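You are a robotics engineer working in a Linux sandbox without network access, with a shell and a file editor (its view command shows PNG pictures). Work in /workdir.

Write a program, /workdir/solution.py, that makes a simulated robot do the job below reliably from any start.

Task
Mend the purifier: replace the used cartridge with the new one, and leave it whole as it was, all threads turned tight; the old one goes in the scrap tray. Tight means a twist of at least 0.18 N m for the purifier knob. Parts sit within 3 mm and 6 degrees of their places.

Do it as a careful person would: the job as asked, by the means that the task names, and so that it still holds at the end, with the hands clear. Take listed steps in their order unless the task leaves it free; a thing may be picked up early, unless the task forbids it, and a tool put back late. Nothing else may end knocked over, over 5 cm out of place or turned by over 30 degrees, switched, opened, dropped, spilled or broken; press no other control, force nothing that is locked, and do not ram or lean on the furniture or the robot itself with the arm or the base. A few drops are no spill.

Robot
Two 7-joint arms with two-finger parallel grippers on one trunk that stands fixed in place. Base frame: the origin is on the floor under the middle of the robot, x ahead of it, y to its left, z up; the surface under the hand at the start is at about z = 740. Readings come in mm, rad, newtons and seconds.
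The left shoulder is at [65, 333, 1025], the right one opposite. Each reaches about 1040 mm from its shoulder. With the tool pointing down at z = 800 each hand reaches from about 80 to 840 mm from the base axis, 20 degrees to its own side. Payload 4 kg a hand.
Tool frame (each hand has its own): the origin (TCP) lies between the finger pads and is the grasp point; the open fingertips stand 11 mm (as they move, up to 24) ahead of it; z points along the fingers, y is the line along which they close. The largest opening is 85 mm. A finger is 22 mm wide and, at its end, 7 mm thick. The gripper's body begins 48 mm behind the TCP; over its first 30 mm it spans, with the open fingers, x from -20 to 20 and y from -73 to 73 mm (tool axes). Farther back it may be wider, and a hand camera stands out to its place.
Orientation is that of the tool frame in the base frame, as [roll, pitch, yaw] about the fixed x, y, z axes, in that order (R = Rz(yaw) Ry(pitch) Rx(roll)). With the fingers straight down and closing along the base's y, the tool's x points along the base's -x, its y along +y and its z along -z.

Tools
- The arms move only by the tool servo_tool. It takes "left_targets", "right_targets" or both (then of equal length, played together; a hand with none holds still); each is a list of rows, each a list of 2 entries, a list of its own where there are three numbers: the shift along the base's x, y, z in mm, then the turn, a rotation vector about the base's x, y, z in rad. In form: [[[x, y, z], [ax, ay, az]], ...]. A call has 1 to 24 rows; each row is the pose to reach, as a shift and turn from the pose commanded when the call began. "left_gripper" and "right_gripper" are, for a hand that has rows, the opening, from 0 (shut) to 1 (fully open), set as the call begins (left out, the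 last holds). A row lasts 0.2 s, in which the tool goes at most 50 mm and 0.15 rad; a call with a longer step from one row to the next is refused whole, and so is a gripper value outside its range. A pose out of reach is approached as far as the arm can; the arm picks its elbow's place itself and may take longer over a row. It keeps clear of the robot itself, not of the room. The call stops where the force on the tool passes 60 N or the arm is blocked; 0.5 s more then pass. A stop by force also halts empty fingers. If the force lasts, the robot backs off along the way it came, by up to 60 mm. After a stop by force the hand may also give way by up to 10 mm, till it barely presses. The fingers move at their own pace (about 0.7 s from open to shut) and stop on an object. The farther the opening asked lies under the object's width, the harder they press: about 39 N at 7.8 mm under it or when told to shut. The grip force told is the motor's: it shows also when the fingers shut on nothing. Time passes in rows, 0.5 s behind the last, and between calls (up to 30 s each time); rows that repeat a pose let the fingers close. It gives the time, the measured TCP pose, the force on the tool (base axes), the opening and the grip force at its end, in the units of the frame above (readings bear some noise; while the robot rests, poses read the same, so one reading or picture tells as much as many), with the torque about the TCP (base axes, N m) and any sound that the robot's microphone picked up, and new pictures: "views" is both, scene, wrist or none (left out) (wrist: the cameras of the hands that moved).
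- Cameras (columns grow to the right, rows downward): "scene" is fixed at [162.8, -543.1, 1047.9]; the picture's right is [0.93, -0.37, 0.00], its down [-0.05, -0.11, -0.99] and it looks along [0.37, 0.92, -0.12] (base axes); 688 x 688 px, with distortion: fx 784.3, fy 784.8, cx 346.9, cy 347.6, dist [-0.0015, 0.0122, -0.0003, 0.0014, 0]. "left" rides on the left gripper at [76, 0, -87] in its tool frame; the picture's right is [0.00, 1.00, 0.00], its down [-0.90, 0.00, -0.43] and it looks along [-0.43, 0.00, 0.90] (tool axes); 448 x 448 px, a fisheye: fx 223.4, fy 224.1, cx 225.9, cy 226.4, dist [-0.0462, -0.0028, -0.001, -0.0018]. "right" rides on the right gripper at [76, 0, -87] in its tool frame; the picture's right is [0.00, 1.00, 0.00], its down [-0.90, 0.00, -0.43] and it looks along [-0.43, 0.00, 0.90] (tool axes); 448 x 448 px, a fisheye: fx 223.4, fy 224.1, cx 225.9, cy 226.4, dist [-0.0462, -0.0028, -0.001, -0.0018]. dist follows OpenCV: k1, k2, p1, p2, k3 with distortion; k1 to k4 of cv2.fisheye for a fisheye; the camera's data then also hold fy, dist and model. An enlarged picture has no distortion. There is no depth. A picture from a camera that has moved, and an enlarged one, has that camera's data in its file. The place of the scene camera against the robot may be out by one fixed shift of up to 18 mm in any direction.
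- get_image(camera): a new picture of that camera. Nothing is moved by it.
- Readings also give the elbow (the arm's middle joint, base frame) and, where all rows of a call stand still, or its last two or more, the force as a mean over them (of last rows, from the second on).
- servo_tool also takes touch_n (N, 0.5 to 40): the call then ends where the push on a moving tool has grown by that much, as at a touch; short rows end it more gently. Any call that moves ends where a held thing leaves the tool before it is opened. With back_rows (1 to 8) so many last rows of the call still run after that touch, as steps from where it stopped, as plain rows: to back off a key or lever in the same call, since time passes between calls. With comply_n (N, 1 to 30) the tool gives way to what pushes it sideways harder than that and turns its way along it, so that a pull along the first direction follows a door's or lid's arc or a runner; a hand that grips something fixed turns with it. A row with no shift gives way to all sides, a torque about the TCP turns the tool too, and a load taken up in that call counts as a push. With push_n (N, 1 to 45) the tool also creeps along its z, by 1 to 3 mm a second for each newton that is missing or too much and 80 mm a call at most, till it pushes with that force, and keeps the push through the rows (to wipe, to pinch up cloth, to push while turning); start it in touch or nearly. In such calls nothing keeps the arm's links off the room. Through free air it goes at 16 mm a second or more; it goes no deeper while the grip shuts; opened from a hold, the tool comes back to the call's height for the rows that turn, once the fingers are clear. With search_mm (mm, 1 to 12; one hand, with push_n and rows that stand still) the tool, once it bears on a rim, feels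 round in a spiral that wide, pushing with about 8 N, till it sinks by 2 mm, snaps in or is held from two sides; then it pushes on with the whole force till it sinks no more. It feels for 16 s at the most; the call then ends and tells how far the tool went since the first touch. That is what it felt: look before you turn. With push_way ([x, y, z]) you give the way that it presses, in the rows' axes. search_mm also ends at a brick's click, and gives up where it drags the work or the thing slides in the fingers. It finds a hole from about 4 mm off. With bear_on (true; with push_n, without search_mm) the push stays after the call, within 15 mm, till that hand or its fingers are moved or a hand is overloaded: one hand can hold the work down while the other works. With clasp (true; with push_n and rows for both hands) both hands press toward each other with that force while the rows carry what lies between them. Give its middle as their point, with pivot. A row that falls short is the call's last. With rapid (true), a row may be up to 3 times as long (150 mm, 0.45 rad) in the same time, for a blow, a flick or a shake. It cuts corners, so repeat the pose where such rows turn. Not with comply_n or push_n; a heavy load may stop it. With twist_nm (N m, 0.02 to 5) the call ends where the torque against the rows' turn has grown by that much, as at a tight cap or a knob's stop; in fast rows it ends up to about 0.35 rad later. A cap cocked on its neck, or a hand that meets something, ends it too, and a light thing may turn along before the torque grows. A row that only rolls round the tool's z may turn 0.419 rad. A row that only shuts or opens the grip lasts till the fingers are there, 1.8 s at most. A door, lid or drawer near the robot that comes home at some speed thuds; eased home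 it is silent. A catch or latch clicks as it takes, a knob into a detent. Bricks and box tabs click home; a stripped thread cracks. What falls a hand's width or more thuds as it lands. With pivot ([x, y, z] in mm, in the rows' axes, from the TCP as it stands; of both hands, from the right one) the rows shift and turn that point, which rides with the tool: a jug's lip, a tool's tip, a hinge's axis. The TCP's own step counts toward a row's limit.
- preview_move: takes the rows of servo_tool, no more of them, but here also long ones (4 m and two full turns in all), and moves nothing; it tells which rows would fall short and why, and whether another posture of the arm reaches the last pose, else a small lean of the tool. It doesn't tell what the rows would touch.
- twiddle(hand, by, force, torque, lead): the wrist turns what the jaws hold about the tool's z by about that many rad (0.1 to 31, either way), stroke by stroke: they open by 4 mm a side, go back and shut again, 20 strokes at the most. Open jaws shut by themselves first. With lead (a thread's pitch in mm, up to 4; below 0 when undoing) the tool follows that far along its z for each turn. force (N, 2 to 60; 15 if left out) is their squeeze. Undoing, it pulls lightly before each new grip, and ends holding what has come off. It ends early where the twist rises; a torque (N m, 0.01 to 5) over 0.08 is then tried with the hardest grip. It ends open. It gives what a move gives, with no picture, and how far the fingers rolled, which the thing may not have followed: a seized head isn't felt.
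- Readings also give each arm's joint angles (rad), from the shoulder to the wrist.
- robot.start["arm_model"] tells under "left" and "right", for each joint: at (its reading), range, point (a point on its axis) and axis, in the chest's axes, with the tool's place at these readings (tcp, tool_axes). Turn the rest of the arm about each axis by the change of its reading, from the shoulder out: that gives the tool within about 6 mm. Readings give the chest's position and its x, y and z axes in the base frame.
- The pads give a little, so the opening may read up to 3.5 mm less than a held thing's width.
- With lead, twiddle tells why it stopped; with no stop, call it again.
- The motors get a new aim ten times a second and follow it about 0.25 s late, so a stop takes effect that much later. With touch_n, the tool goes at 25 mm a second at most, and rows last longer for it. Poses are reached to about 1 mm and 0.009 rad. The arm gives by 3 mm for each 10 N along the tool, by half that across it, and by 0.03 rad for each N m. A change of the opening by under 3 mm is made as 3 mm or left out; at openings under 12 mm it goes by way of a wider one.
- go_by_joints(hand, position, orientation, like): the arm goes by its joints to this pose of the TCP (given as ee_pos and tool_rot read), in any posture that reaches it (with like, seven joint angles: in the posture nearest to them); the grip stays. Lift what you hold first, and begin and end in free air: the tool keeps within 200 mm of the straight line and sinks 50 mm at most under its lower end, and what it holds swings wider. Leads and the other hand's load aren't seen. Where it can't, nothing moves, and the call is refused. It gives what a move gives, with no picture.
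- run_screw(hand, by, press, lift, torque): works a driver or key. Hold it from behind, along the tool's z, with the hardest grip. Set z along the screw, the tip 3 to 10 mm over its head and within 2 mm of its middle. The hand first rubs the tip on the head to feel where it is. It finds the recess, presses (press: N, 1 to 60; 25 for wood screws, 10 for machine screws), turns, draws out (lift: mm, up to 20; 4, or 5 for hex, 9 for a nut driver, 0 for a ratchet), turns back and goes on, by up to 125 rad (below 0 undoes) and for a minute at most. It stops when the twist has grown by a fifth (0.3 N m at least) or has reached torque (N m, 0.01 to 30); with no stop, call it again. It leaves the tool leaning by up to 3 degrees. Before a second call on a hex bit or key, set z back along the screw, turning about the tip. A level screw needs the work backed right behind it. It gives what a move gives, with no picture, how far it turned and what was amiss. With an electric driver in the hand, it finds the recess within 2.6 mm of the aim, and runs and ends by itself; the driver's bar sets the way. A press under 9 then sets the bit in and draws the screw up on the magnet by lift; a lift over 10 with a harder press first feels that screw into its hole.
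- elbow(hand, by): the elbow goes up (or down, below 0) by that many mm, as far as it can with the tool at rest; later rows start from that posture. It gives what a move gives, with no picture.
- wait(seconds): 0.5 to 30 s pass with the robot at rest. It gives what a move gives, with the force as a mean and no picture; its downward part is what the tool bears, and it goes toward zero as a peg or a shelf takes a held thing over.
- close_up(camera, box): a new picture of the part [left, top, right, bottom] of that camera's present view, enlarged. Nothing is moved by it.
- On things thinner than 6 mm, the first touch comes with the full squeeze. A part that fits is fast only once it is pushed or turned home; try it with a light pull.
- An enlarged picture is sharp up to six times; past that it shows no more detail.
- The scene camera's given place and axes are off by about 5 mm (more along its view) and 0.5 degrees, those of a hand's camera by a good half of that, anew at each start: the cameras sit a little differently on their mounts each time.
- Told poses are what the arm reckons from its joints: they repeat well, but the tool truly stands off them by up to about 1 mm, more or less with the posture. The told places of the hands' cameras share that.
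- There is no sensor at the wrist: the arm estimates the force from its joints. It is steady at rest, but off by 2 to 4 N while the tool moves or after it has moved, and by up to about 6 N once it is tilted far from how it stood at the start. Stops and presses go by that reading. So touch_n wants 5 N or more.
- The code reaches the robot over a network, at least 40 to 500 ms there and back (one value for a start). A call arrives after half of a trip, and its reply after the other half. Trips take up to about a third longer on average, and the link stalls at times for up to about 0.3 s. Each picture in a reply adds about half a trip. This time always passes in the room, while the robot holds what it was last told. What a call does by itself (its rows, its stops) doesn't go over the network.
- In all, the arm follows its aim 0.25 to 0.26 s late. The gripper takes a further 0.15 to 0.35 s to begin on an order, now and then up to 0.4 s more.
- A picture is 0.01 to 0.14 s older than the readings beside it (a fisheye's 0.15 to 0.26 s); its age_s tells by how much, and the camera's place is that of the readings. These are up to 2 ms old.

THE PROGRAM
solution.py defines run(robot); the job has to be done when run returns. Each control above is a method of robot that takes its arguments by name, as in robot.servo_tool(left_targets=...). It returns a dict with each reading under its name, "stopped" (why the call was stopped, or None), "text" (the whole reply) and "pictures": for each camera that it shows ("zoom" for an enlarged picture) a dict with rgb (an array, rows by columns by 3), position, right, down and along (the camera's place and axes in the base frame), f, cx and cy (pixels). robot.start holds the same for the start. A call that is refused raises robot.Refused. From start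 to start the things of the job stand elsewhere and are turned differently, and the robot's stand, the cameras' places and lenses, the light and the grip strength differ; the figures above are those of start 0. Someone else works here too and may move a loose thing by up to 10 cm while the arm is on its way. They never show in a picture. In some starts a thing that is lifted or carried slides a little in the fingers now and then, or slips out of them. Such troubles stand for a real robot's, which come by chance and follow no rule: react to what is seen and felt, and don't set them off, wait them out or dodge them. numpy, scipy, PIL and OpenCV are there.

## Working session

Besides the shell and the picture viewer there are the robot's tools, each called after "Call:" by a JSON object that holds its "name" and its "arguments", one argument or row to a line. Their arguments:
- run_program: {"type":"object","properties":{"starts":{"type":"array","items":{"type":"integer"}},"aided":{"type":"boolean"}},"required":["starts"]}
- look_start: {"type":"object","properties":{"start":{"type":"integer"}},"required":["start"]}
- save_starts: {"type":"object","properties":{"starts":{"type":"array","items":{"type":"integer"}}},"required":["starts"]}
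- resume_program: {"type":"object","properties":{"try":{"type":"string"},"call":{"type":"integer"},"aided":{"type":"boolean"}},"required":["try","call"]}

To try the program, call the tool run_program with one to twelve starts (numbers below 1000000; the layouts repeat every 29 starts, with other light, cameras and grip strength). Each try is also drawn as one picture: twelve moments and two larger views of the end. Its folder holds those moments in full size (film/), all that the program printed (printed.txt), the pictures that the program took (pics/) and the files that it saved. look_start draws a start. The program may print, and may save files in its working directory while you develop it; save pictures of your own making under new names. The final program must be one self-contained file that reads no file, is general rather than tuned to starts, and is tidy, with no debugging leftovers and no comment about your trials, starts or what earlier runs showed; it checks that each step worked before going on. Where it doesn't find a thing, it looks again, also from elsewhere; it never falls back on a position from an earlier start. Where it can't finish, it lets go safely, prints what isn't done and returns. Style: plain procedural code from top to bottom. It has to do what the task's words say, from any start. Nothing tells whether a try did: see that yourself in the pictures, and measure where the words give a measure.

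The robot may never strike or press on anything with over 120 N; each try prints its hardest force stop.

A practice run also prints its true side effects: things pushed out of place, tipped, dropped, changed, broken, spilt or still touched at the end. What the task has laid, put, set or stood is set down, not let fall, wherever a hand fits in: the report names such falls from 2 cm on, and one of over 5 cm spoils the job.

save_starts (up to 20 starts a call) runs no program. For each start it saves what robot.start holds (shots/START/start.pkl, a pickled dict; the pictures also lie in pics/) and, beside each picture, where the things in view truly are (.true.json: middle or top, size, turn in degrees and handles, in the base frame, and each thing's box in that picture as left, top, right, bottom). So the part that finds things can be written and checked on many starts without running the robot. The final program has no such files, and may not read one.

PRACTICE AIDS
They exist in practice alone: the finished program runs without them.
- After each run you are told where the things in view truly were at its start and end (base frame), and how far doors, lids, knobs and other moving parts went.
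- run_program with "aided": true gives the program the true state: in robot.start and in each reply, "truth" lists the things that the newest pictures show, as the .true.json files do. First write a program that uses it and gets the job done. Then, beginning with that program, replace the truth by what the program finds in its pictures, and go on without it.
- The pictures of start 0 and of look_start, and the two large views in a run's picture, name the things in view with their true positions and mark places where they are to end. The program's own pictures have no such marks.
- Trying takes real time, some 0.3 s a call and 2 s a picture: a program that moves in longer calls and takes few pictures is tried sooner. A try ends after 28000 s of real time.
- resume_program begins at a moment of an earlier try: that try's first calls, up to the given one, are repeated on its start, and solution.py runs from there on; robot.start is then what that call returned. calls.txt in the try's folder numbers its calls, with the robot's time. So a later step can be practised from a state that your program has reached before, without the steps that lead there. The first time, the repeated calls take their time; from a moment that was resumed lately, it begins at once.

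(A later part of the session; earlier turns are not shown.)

View /workdir/dev/m_scene_0.png

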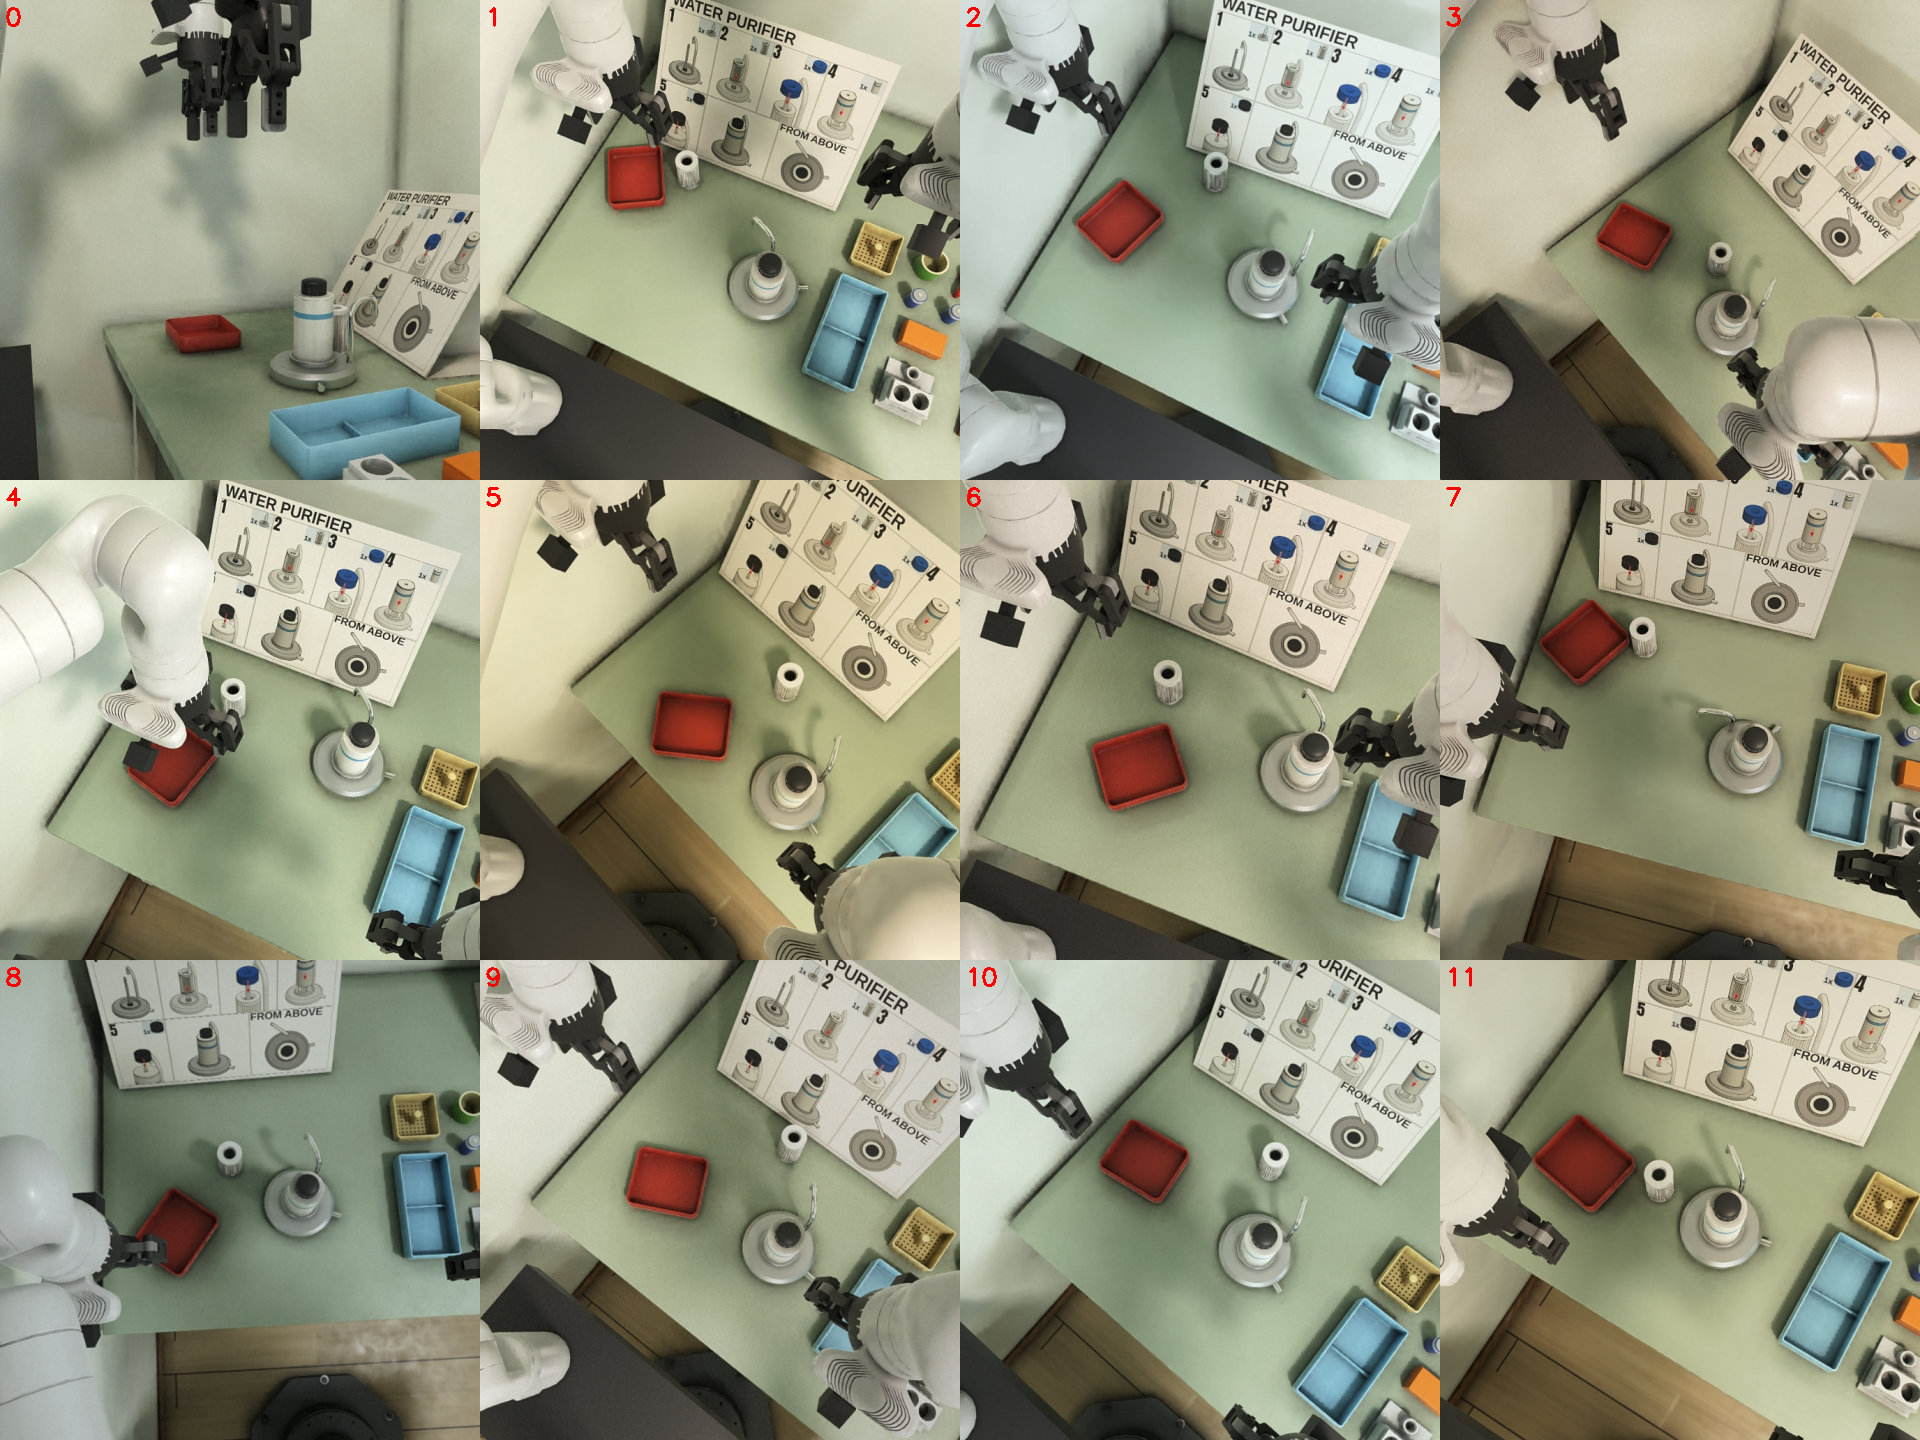

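View /workdir/dev/m_scene_12.png

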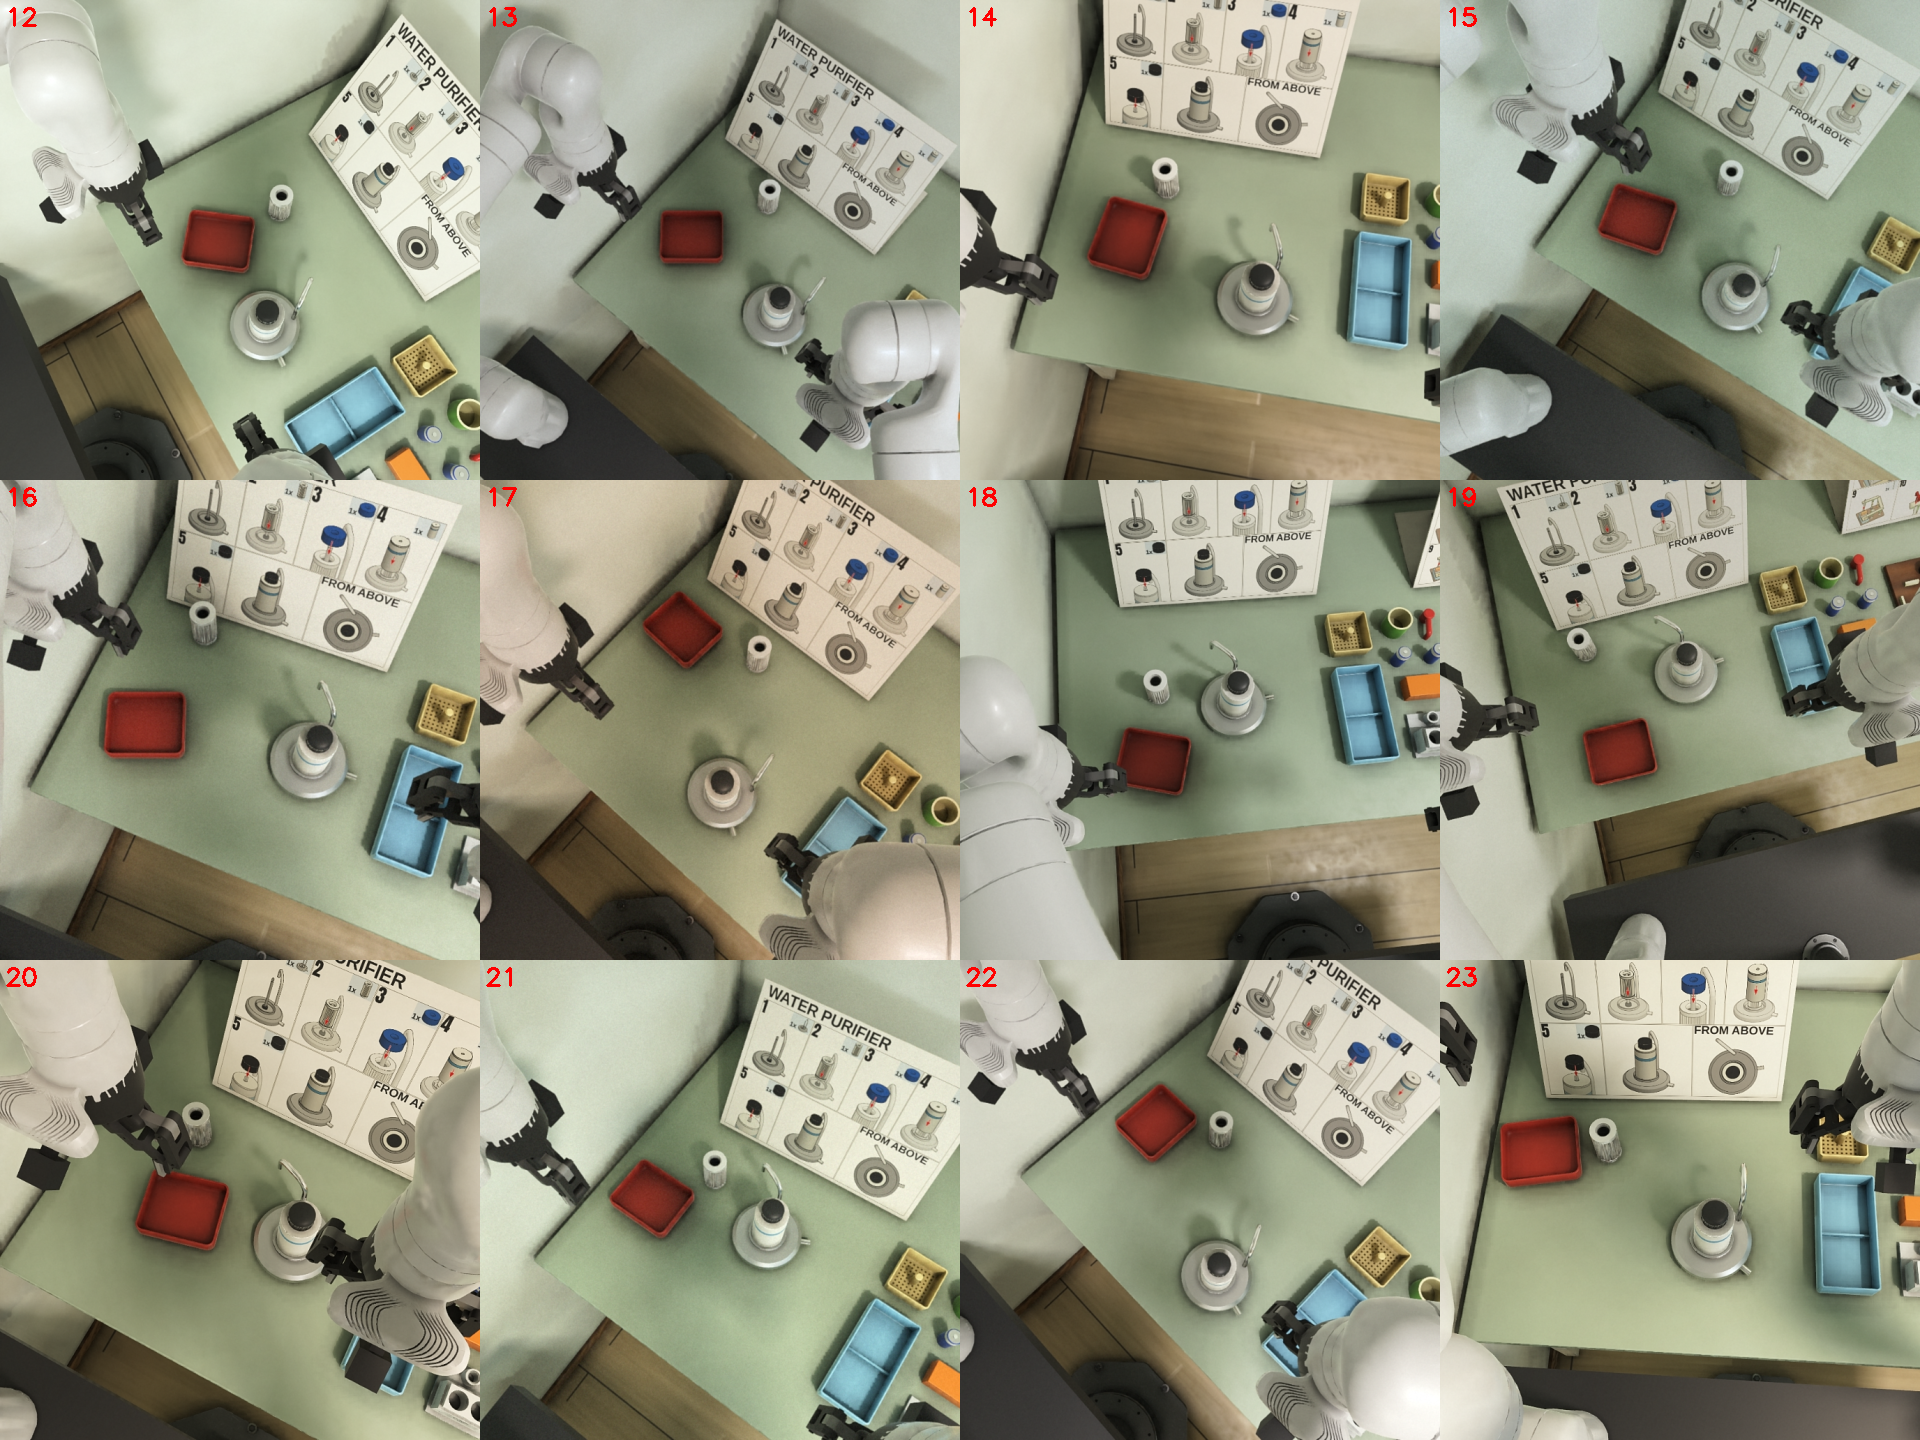

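View /workdir/dev/m_left_0.png

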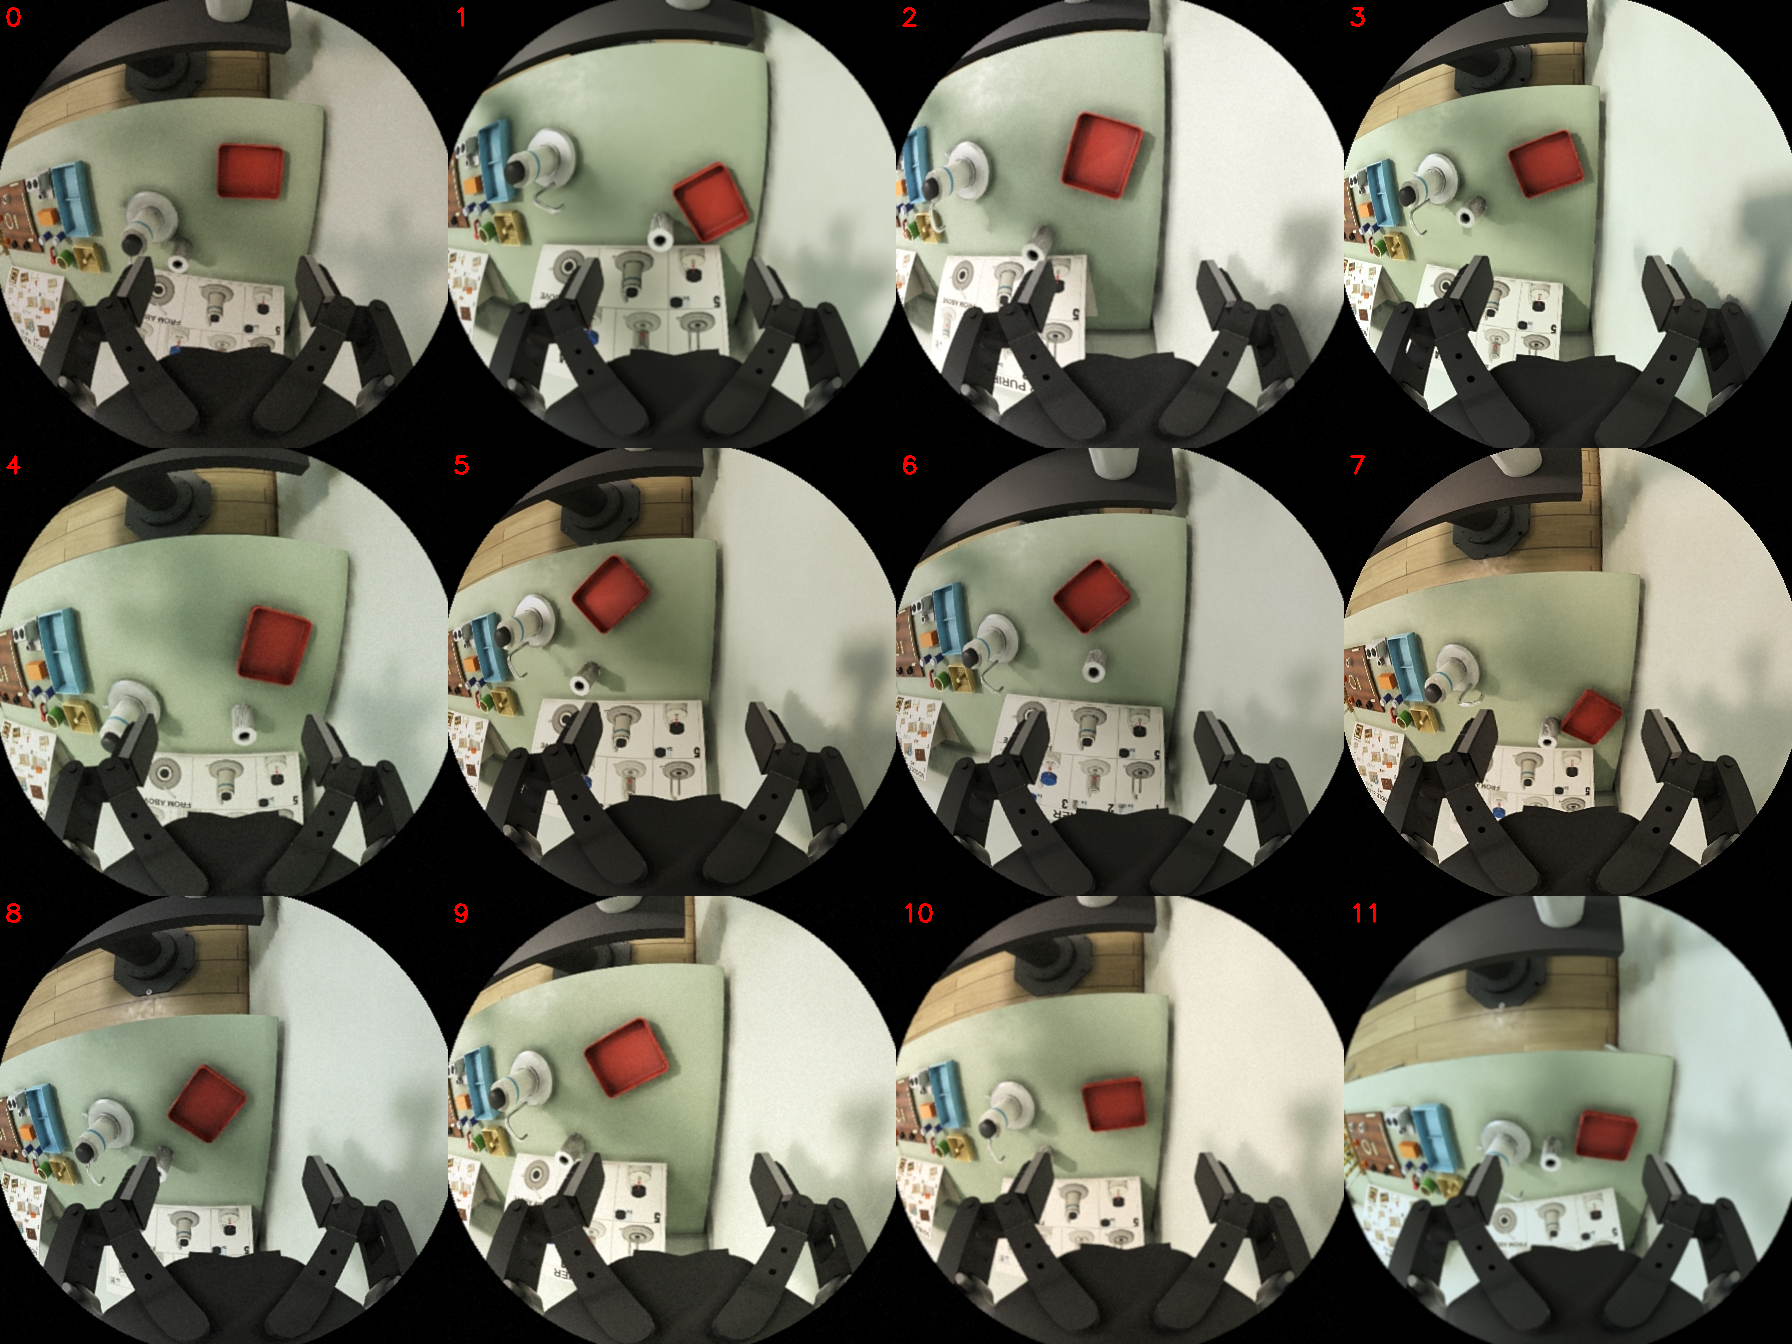

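```bash
cd /workdir; cat > dev/lib.py <<'E'
import numpy as np, cv2
from scipy.spatial.transform import Rotation as Rot
def R_of(rpy): return Rot.from_euler('xyz', rpy).as_matrix()
DOWN = np.diag([-1.0, 1.0, -1.0])
def down(yaw): return Rot.from_euler('z', yaw).as_matrix() @ DOWN
ST = {}
def note(r, tag=''):
    for k in r:
        if k not in ('pictures',): ST[k] = r[k]
    return r
def pose(h): return np.array(ST[h+'_ee_pos'], float), R_of(ST[h+'_tool_rot'])
def show(r, tag=''):
    print('##', tag); print(r['text'])
def brief(r,h,tag=''):
    print(tag, 't',r['clock'], 'pos', r[h+'_ee_pos'], 'rot', r[h+'_tool_rot'], 'F', r[h+'_force'], 'T', r[h+'_torque'], 'w', r[h+'_gripper_width'], r[h+'_gripper_force'], 'stop', r['stopped'])
    ex=[l for l in r['text'].split('\n') if not l.startswith(('clock','left_','right_','chest'))]
    if ex: print('    ',ex)
def move(robot, h, p=None, R=None, step=40., astep=0.13, hold=0, **kw):
    p0, R0 = pose(h)
    d = np.zeros(3) if p is None else np.array(p, float) - p0
    a = np.zeros(3) if R is None else Rot.from_matrix(R @ R0.T).as_rotvec()
    n = max(1, int(np.ceil(max(np.linalg.norm(d)/step, np.linalg.norm(a)/astep))))
    if 'grip' in kw: kw[h+'_gripper'] = kw.pop('grip')
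    done=0
    while done<n:
        m=min(24-hold,n-done)
        rows = [[list(map(float,d*(i+1)/n)), list(map(float,a*(i+1)/n))] for i in range(m)]
        done+=m
        if done==n: rows += [rows[-1]]*hold
        r = note(robot.servo_tool(**{h+'_targets': rows}, **kw))
        if r['stopped']: break
    return r
def project(pic, P):
    P = np.atleast_2d(np.array(P, float)) - pic['position']
    x, y, z = P @ pic['right'], P @ pic['down'], P @ pic['along']
    fy = pic.get('fy', pic['f']); k = pic.get('dist')
    if pic.get('model') == 'fisheye':
        r = np.hypot(x, y) + 1e-9; t = np.arctan2(r, z)
        td = t*(1+k[0]*t**2+k[1]*t**4+k[2]*t**6+k[3]*t**8)
        u, v = x/r*td, y/r*td
    else:
        u, v = x/z, y/z
        if k is not None:
            r2=u*u+v*v; s=1+k[0]*r2+k[1]*r2**2+k[4]*r2**3
            u,v=u*s+2*k[2]*u*v+k[3]*(r2+2*u*u), v*s+k[2]*(r2+2*v*v)+2*k[3]*u*v
    return np.stack([pic['cx']+pic['f']*u, pic['cy']+fy*v], -1)
def truth(r):
    return {t['name']:t for t in r.get('truth',[]) if 'centre' in t}
E
cat > dev/e1.py <<'E'
def run(robot):
    note(robot.start)
    print(robot.start.keys()); print(robot.start.get('truth'))
    show(robot.close_up(camera='scene', box=[260,0,450,190]),'cu')
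    robot.close_up(camera='scene', box=[410,40,600,230])
    robot.close_up(camera='scene', box=[230,110,420,300])
    robot.close_up(camera='scene', box=[350,300,500,470])
    T=truth(robot.start); print(T.keys())
    k=np.array(T['purifier knob']['centre'])
    r=move(robot,'right',[400,-250,1100])
    r=move(robot,'left',[k[0],k[1],1000],down(0),views='both'); show(r,'over')
    r=move(robot,'left',[k[0],k[1],930],down(0),views='wrist'); show(r,'over')
    p=project(r['pictures']['left'],k)[0]
    r=robot.close_up(camera='left', box=[int(p[0]-100),int(p[1]-120),int(p[0]+100),int(p[1]+80)]); show(r)
    print({a:(b if a!='rgb' else b.shape) for a,b in r['pictures']['zoom'].items()})
    r=move(robot,'left',[k[0],k[1]+150,1000],down(0))
    r=move(robot,'left',[k[0]+40,k[1]+110,900],down(-1.0),views='wrist'); show(r,'side')
    p=project(r['pictures']['left'],k-[0,0,60])[0]
    r=robot.close_up(camera='left', box=[int(p[0]-100),int(p[1]-100),int(p[0]+100),int(p[1]+100)]); show(r)
E
cat dev/lib.py dev/e1.py > solution.py
```

```text
(no output)
```

Call:
{"name": "run_program", "arguments": {
  "starts": [1],
  "aided": true
}}

```text
start 1: the program ran to its end; ended at 12 s after 11 calls; force stops 0; side effects: none; picture: runs/004_start1/film.png
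truly, at the start (base frame, mm): purifier foot middle [433.0, 46.0, 808.0], turned -78.0 degrees; new cartridge middle [564.0, 280.0, 780.0], turned -88.0 degrees; purifier housing middle [416.0, 50.0, 813.0], turned -78.0 degrees; purifier knob middle [416.0, 50.0, 876.0], turned -78.0 degrees; scrap tray top [517.0, 376.0, 744.0], turned 31.0 degrees; scrap tray middle [517.0, 376.0, 755.0], turned 31.0 degrees; leaflet middle [715.0, 193.0, 873.0], turned -89.0 degrees; water basin middle [397.0, -115.0, 760.0], turned -90.0 degrees; battery middle [507.0, -210.0, 765.0], turned -90.0 degrees; noodle strainer middle [569.0, -115.0, 761.0], turned -90.0 degrees; battery cover middle [442.0, -245.0, 755.0], turned -90.0 degrees; dipping cup middle [582.0, -218.0, 762.0], turned -90.0 degrees; battery middle [507.0, -280.0, 765.0], turned -90.0 degrees; water pump middle [347.0, -245.0, 766.0], turned -90.0 degrees; pump spout middle [578.0, -286.0, 753.0], turned 80.0 degrees
truly, at the end (base frame, mm): purifier foot middle [433.0, 46.0, 808.0], turned -78.0 degrees; new cartridge middle [564.0, 280.0, 780.0], turned -88.0 degrees; purifier housing middle [416.0, 50.0, 813.0], turned -78.0 degrees; purifier knob middle [416.0, 50.0, 876.0], turned -78.0 degrees; scrap tray top [517.0, 376.0, 744.0], turned 31.0 degrees; leaflet middle [715.0, 193.0, 873.0], turned -89.0 degrees; scrap tray middle [517.0, 376.0, 755.0], turned 31.0 degrees; water basin middle [397.0, -115.0, 760.0], turned -90.0 degrees; noodle strainer middle [569.0, -115.0, 761.0], turned -90.0 degrees; battery cover middle [442.0, -245.0, 755.0], turned -90.0 degrees; water pump middle [347.0, -245.0, 766.0], turned -90.0 degrees; battery middle [507.0, -280.0, 765.0], turned -90.0 degrees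; battery middle [507.0, -210.0, 765.0], turned -90.0 degrees; dipping cup middle [582.0, -218.0, 762.0], turned -90.0 degrees; pump spout middle [578.0, -286.0, 753.0], turned 80.0 degrees
ipper_force: 0.0
left_joint angles: [1.475, 0.845, 1.625, 1.56, -0.84, 1.616, -3.019]
left_elbow: [101.9, 14.1, 1299.0]
right_ee_pos: [399.9, -250.5, 1099.8]
right_tool_rot: [-3.142, 0.002, -3.141]
right_force: [-1.9, -1.9, -0.3]
right_torque: [0.33, -0.24, -0.04]
right_gripper_width: 85.0
right_gripper_force: 0.1
right_joint angles: [-0.028, 0.098, -0.286, 1.587, 0.028, 1.461, 2.882]
right_elbow: [99.0, -336.9, 1444.1]
left joints allow a turn about the tool's z of: [6.283, -0.175]
chest position: [-0.2, -0.0, 1024.7]
chest axes: [[1.0, 0.0, 0.0], [0.0, 1.0, 0.0], [0.0, 0.0, 1.0]]
## over
clock: 6.5
left_ee_pos: [416.9, 50.6, 930.0]
left_tool_rot: [-3.136, 0.0, -3.141]
left_force: [-0.1, 1.1, -0.3]
left_torque: [-0.17, -0.09, 0.01]
left_gripper_width: 85.0
left_gripper_force: 0.1
left_joint angles: [1.457, 0.918, 1.543, 1.696, -0.929, 1.473, -2.944]
left_elbow: [110.0, -4.0, 1276.1]
right_ee_pos: [399.9, -250.3, 1099.8]
right_tool_rot: [-3.142, 0.002, -3.141]
right_force: [-2.0, -1.3, 0.7]
right_torque: [0.2, -0.26, -0.03]
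right_gripper_width: 85.0
right_gripper_force: 0.0
right_joint angles: [-0.028, 0.098, -0.286, 1.587, 0.028, 1.459, 2.882]
right_elbow: [99.0, -336.9, 1444.1]
left joints allow a turn about the tool's z of: [6.283, -0.349]
chest position: [-0.1, -0.0, 1024.7]
chest axes: [[1.0, 0.0, -0.0001], [0.0, 1.0, 0.0], [0.0001, 0.0, 1.0]]
## 
1.84 times; it has an f, cx and cy of its own
{'position': array([ 340.6,   51. , 1016.9]), 'right': array([-8.0e-04,  1.0e+00, -7.2e-03]), 'down': array([0.9018, 0.0038, 0.4322]), 'along': array([ 0.4322, -0.0062, -0.9017]), 'f': 411.2, 'cx': 226.3, 'cy': 251.2, 'age_s': 0.195, 'rgb': (448, 448, 3)}
## side
clock: 11.0
left_ee_pos: [456.0, 160.3, 899.8]
left_tool_rot: [3.136, 0.002, 2.141]
left_force: [0.9, -0.3, 1.3]
left_torque: [-0.03, 0.2, -0.14]
left_gripper_width: 85.0
left_gripper_force: 0.2
left_joint angles: [1.166, 0.719, 1.234, 1.817, -0.744, 1.161, -1.826]
left_elbow: [180.0, 74.8, 1336.9]
right_ee_pos: [399.9, -250.3, 1099.9]
right_tool_rot: [-3.142, 0.002, -3.141]
right_force: [0.1, -1.0, 0.0]
right_torque: [0.06, -0.03, 0.0]
right_gripper_width: 85.0
right_gripper_force: 0.1
right_joint angles: [-0.028, 0.098, -0.286, 1.587, 0.028, 1.459, 2.882]
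right_elbow: [99.0, -336.9, 1444.1]
left joints allow a turn about the tool's z of: [6.283, -1.571]
chest position: [-0.2, -0.0, 1024.7]
chest axes: [[1.0, 0.0, 0.0], [0.0, 1.0, 0.0], [0.0, 0.0, 1.0]]
## 
0.82 times; it has an f, cx and cy of its own
```

```bash
cd /workdir; ls runs/004_start1 runs/004_start1/pics; cat runs/004_start1/calls.txt | cut -c1-200; cat > dev/mont.py <<'E'
import sys,cv2,numpy as np,os
# mont.py out cols size files...
out,n,sz=sys.argv[1],int(sys.argv[2]),int(sys.argv[3])
ims=[]
for f in sys.argv[4:]:
    im=cv2.imread(f); h,w=im.shape[:2]; s=sz/max(h,w)
    im=cv2.resize(im,(int(w*s),int(h*s)),interpolation=cv2.INTER_AREA if s<1 else cv2.INTER_CUBIC)
    c=np.zeros((sz,sz,3),np.uint8); c[:im.shape[0],:im.shape[1]]=im
    t=f.replace('runs/','').replace('/pics/',' ').replace('.png','')
    cv2.putText(c,t[-30:],(3,14),0,0.45,(0,0,255),1); ims.append(c)
while len(ims)%n: ims.append(ims[0]*0)
cv2.imwrite(out,np.vstack([np.hstack(ims[i:i+n]) for i in range(0,len(ims),n)]))
E
python3 dev/mont.py dev/a.png 3 600 $(ls runs/004_start1/pics/*zoom*.png)
```

```text
runs/004_start1:
calls.txt
film
film.png
pics
printed.txt
solution.py

runs/004_start1/pics:
000_left.json
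000_left.png
000_right.json
000_right.png
000_scene.json
000_scene.png
001_zoom.json
001_zoom.png
002_zoom.json
002_zoom.png
003_zoom.json
003_zoom.png
004_zoom.json
004_zoom.png
006_left.json
006_left.png
006_scene.json
006_scene.png
007_left.json
007_left.png
008_zoom.json
008_zoom.png
010_left.json
010_left.png
012_zoom.json
012_zoom.png
1 0.1 s close_up
2 0.4 s close_up
3 0.8 s close_up
4 1.1 s close_up
5 3.1 s servo_tool
6 5.2 s servo_tool
7 6.5 s servo_tool
8 6.8 s close_up
9 8.7 s servo_tool
10 11.0 s servo_tool
11 11.3 s close_up
```

View /workdir/dev/a.png

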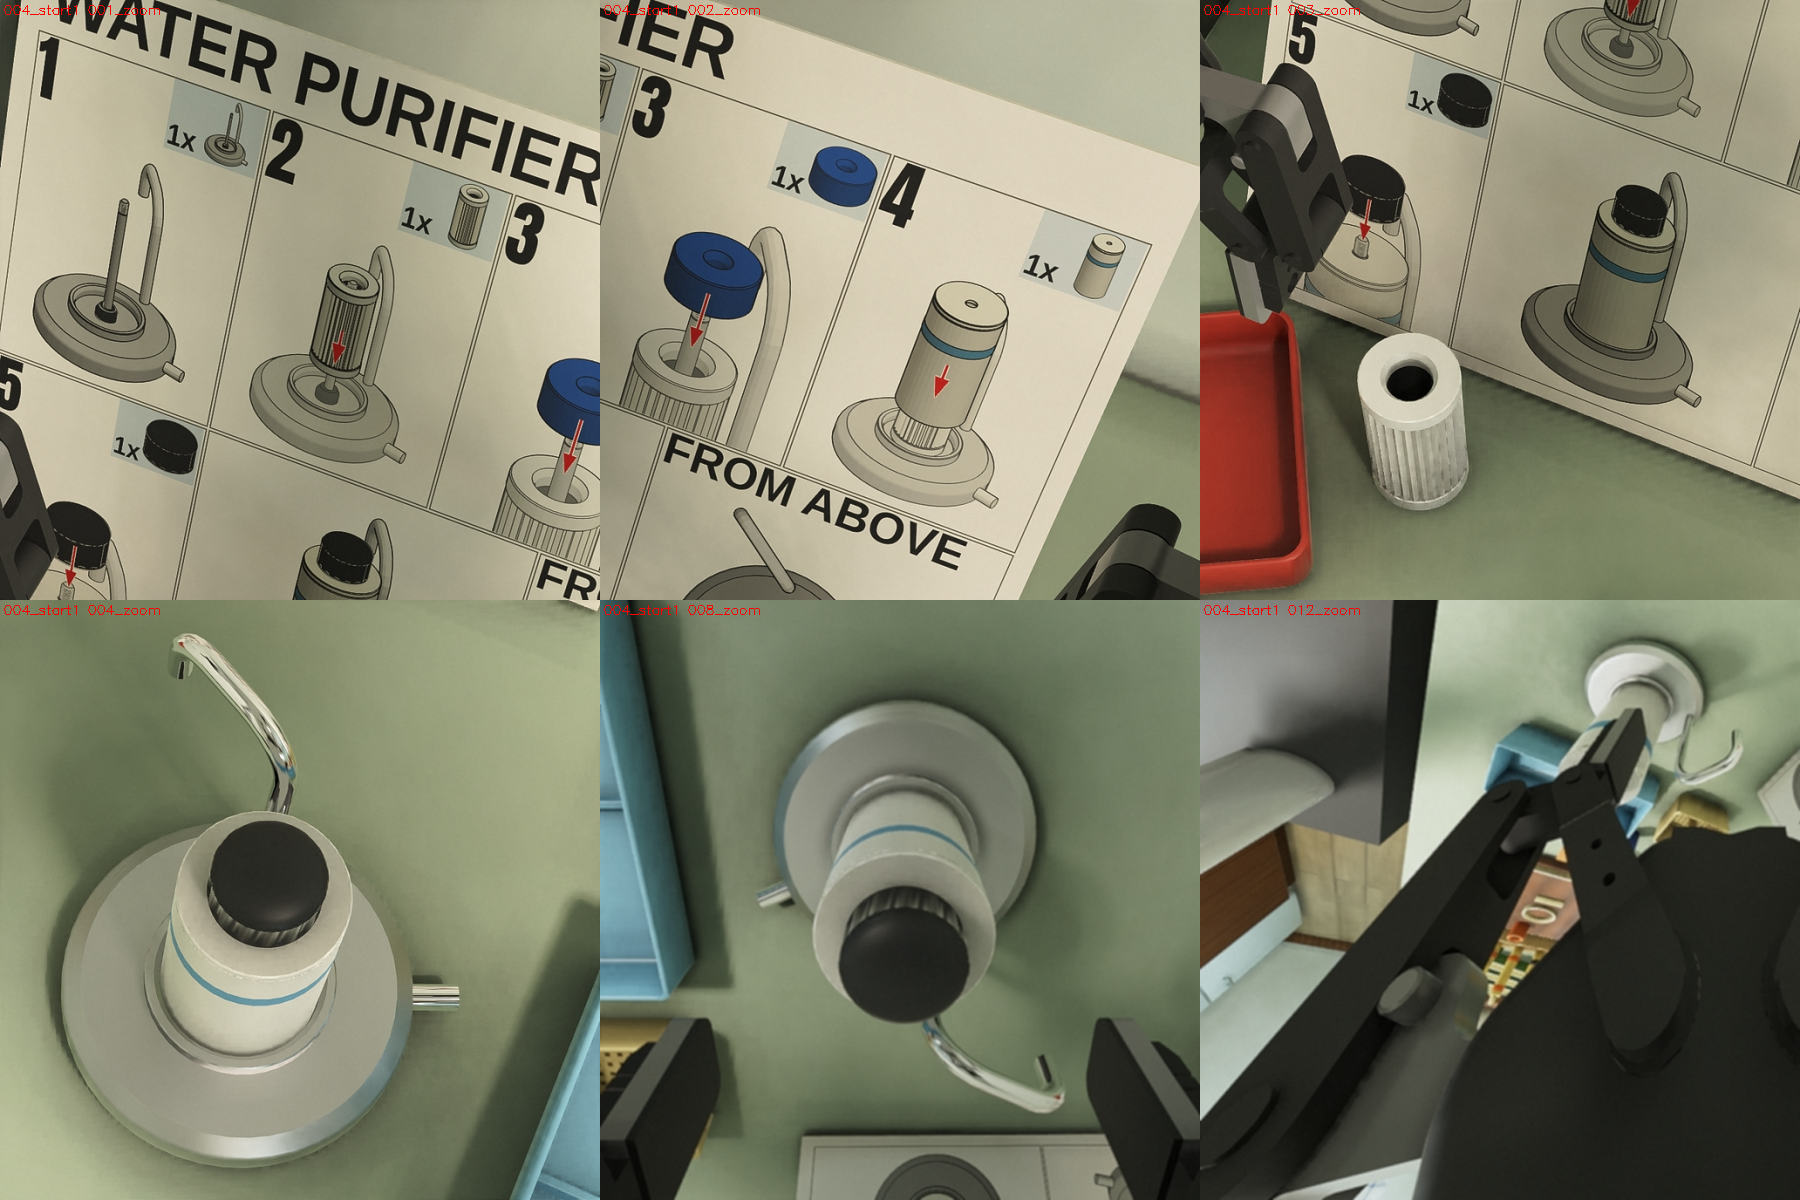

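```bash
cd /workdir; cat >> dev/lib.py <<'E'
def zoom(robot, cam, pic, P, half):
    p=project(pic,P)[0]
    return robot.close_up(camera=cam, box=[int(p[0]-half),int(p[1]-half),int(p[0]+half),int(p[1]+half)])
def tr(r):
    for n,t in truth(r).items():
        if any(k in n for k in('purifier','cartridge','cap','seal')): print('      ',n,t['centre'],t['size'],t['yaw'],t['tilt'],t['foot_top_z'])
E
cat > dev/e2.py <<'E'
def run(robot):
    note(robot.start); S=robot.start['pictures']['scene']
    T=truth(robot.start)
    k=np.array(T['purifier knob']['centre'])
    r=move(robot,'right',[400,-250,1100])
    r=move(robot,'left',[k[0],k[1],960],down(-1.0),grip=0.7); brief(r,'left')
    r=move(robot,'left',[k[0],k[1],930],down(-1.0),views='wrist',hold=2); brief(r,'left')
    r=move(robot,'left',[k[0],k[1],889],down(-1.0),step=10,views='wrist',hold=2); brief(r,'left')
    for i in range(5):
        r=note(robot.twiddle(hand='left',by=-6.28,lead=-1.5,force=20,torque=0.6)); brief(r,'left'); print([l for l in r['text'].split('\n') if 'allow' in l])
        g=robot.get_image(camera='left'); tr(g)
        if r['left_gripper_force']>3: break
    r=move(robot,'left',pose('left')[0]+[0,0,40],step=10,views='wrist',hold=2); brief(r,'left'); tr(r)
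    zoom(robot,'scene',S,k,50)
E
cat dev/lib.py dev/e2.py > solution.py
```

```text
(no output)
```

Call:
{"name": "run_program", "arguments": {
  "starts": [0],
  "aided": true
}}

```text
start 0: the program ran to its end; ended at 204 s after 16 calls; force stops 0; side effects: none; picture: runs/005_start0/film.png
truly, at the start (base frame, mm): purifier foot middle [564.0, 137.0, 808.0], turned -122.0 degrees; new cartridge middle [634.0, 221.0, 780.0], turned -121.0 degrees; purifier housing middle [555.0, 152.0, 813.0], turned -122.0 degrees; purifier knob middle [555.0, 152.0, 876.0], turned -122.0 degrees; scrap tray top [451.0, 372.0, 744.0], turned -92.0 degrees; water basin middle [497.0, -65.0, 760.0], turned -90.0 degrees; scrap tray middle [451.0, 372.0, 755.0], turned -92.0 degrees; water pump middle [447.0, -195.0, 766.0], turned -90.0 degrees; battery cover middle [542.0, -195.0, 755.0], turned -90.0 degrees; battery middle [607.0, -160.0, 765.0], turned -90.0 degrees; battery middle [607.0, -230.0, 765.0], turned -90.0 degrees; noodle strainer middle [669.0, -65.0, 761.0], turned -90.0 degrees
truly, at the end (base frame, mm): purifier foot middle [564.0, 137.0, 808.0], turned -122.0 degrees; new cartridge middle [634.0, 221.0, 780.0], turned -121.0 degrees; purifier housing middle [555.0, 152.0, 813.0], turned -122.0 degrees; purifier knob middle [555.0, 152.0, 882.0], turned -126.0 degrees; scrap tray top [451.0, 372.0, 744.0], turned -92.0 degrees; water basin middle [497.0, -65.0, 760.0], turned -90.0 degrees; leaflet middle [824.0, 260.0, 873.0], turned -100.0 degrees; noodle strainer middle [669.0, -65.0, 761.0], turned -90.0 degrees; scrap tray middle [451.0, 372.0, 755.0], turned -92.0 degrees; water pump middle [447.0, -195.0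, 766.0], turned -90.0 degrees; battery middle [607.0, -160.0, 765.0], turned -90.0 degrees; battery cover middle [542.0, -195.0, 755.0], turned -90.0 degrees; dipping cup middle [682.0, -168.0, 762.0], turned -90.0 degrees; battery middle [607.0, -230.0, 765.0], turned -90.0 degrees; pump spout middle [678.0, -237.0, 753.0], turned 80.0 degrees
6.283', 'strokes: 3']
[]
       purifier foot [564.0, 137.0, 808.0] [146.0, 161.0, 135.0] -122.0 0 [740.0, 875.0]
       new cartridge [634.0, 221.0, 780.0] [44.0, 44.0, 80.0] -121.0 0 [740.0, 820.0]
       purifier housing [555.0, 152.0, 813.0] [58.0, 58.0, 102.0] -122.0 0 [762.0, 864.0]
       purifier knob [555.0, 152.0, 878.0] [37.0, 37.0, 24.0] -124.0 0 [866.0, 890.0]
 t 123.9 pos [555.2, 152.0, 895.9] rot [3.138, -0.004, 2.135] F [-0.6, 1.2, 1.1] T [-0.02, -0.1, 0.1] w 54.3 0.0 stop None
     ['fingers rolled: -6.283', 'strokes: 3']
[]
       purifier foot [564.0, 137.0, 808.0] [146.0, 161.0, 135.0] -122.0 0 [740.0, 875.0]
       new cartridge [634.0, 221.0, 780.0] [44.0, 44.0, 80.0] -121.0 0 [740.0, 820.0]
       purifier housing [555.0, 152.0, 813.0] [58.0, 58.0, 102.0] -122.0 0 [762.0, 864.0]
       purifier knob [555.0, 152.0, 880.0] [37.0, 37.0, 24.0] -124.0 0 [868.0, 892.0]
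 t 163.2 pos [555.3, 152.4, 897.4] rot [-3.138, -0.011, 2.133] F [-1.1, 0.3, 0.0] T [0.07, -0.24, 0.05] w 54.3 0.1 stop None
     ['fingers rolled: -6.283', 'strokes: 3']
[]
       purifier foot [564.0, 137.0, 808.0] [146.0, 161.0, 135.0] -122.0 0 [740.0, 875.0]
       new cartridge [634.0, 221.0, 780.0] [44.0, 44.0, 80.0] -121.0 0 [740.0, 820.0]
       purifier housing [555.0, 152.0, 813.0] [58.0, 58.0, 102.0] -122.0 0 [762.0, 864.0]
       purifier knob [555.0, 152.0, 881.0] [37.0, 37.0, 24.0] -125.0 0 [869.0, 893.0]
 t 201.8 pos [555.3, 152.7, 900.0] rot [-3.122, -0.003, 2.131] F [0.3, 0.6, -0.8] T [0.06, -0.01, 0.04] w 54.3 0.2 stop None
     ['fingers rolled: -6.283', 'strokes: 3']
[]
       purifier foot [564.0, 137.0, 808.0] [146.0, 161.0, 135.0] -122.0 0 [740.0, 875.0]
       new cartridge [634.0, 221.0, 780.0] [44.0, 44.0, 80.0] -121.0 0 [740.0, 820.0]
       purifier housing [555.0, 152.0, 813.0] [58.0, 58.0, 102.0] -122.0 0 [762.0, 864.0]
       purifier knob [555.0, 152.0, 882.0] [37.0, 37.0, 24.0] -126.0 0 [870.0, 894.0]
 t 203.9 pos [555.8, 152.7, 940.1] rot [-3.122, -0.002, 2.131] F [-2.3, 0.7, -2.0] T [0.05, -0.33, -0.12] w 54.3 0.1 stop None
     ["left joints allow a turn about the tool's z of: [6.283, -1.222]"]
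       purifier foot [564.0, 137.0, 808.0] [146.0, 161.0, 135.0] -122.0 0 [740.0, 875.0]
       new cartridge [634.0, 221.0, 780.0] [44.0, 44.0, 80.0] -121.0 0 [740.0, 820.0]
       purifier housing [555.0, 152.0, 813.0] [58.0, 58.0, 102.0] -122.0 0 [762.0, 864.0]
       purifier knob [555.0, 152.0, 882.0] [37.0, 37.0, 24.0] -126.0 0 [870.0, 894.0]
```

```bash
cd /workdir; grep -v '^       [pn]' runs/005_start0/printed.txt | cut -c1-250 | head -20;  cat runs/005_start0/calls.txt; ls runs/005_start0/pics/*png; python3 dev/mont.py dev/a.png 3 500 runs/005_start0/pics/00[3-4]_left.png $(ls runs/005_start0/pics/*zoom*.png)
```

```text
 t 5.0 pos [554.7, 151.8, 959.9] rot [-3.136, 0.0, 2.141] F [-1.3, 1.8, 0.7] T [-0.14, -0.13, 0.04] w 59.3 0.1 stop None
     ["left joints allow a turn about the tool's z of: [6.283, -1.222]"]
 t 6.2 pos [555.1, 152.7, 930.0] rot [3.135, 0.004, 2.143] F [-1.3, 1.0, 1.1] T [-0.02, -0.22, 0.14] w 59.3 0.1 stop None
     ["left joints allow a turn about the tool's z of: [6.283, -1.222]"]
 t 8.3 pos [554.8, 151.3, 889.5] rot [3.14, -0.005, 2.143] F [-0.8, 1.5, 1.4] T [-0.13, -0.08, 0.05] w 59.3 0.1 stop None
     ["left joints allow a turn about the tool's z of: [6.283, -1.396]"]
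 t 47.0 pos [555.1, 152.3, 892.0] rot [-3.141, 0.0, 2.138] F [-1.6, 0.8, 1.0] T [-0.01, -0.22, 0.03] w 54.3 0.1 stop None
     ['fingers rolled: -6.283', 'strokes: 3']
[]
 t 85.2 pos [554.9, 152.5, 894.3] rot [3.133, 0.002, 2.135] F [-0.4, 1.5, -0.1] T [-0.11, -0.04, 0.02] w 54.3 0.0 stop None
     ['fingers rolled: -6.283', 'strokes: 3']
[]
 t 123.9 pos [555.2, 152.0, 895.9] rot [3.138, -0.004, 2.135] F [-0.6, 1.2, 1.1] T [-0.02, -0.1, 0.1] w 54.3 0.0 stop None
     ['fingers rolled: -6.283', 'strokes: 3']
[]
 t 163.2 pos [555.3, 152.4, 897.4] rot [-3.138, -0.011, 2.133] F [-1.1, 0.3, 0.0] T [0.07, -0.24, 0.05] w 54.3 0.1 stop None
     ['fingers rolled: -6.283', 'strokes: 3']
[]
 t 201.8 pos [555.3, 152.7, 900.0] rot [-3.122, -0.003, 2.131] F [0.3, 0.6, -0.8] T [0.06, -0.01, 0.04] w 54.3 0.2 stop None
     ['fingers rolled: -6.283', 'strokes: 3']
1 2.6 s servo_tool
2 5.0 s servo_tool
3 6.2 s servo_tool
4 8.3 s servo_tool
5 47.0 s twiddle
6 47.2 s get_image
7 85.2 s twiddle
8 85.4 s get_image
9 123.9 s twiddle
10 124.1 s get_image
11 163.2 s twiddle
12 163.3 s get_image
13 201.8 s twiddle
14 202.0 s get_image
15 203.9 s servo_tool
16 204.1 s close_up
runs/005_start0/pics/000_left.png
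runs/005_start0/pics/000_right.png
runs/005_start0/pics/000_scene.png
runs/005_start0/pics/003_left.png
runs/005_start0/pics/005_left.png
runs/005_start0/pics/008_left.png
runs/005_start0/pics/011_left.png
runs/005_start0/pics/014_left.png
runs/005_start0/pics/017_left.png
runs/005_start0/pics/020_left.png
runs/005_start0/pics/021_left.png
runs/005_start0/pics/022_zoom.png
```

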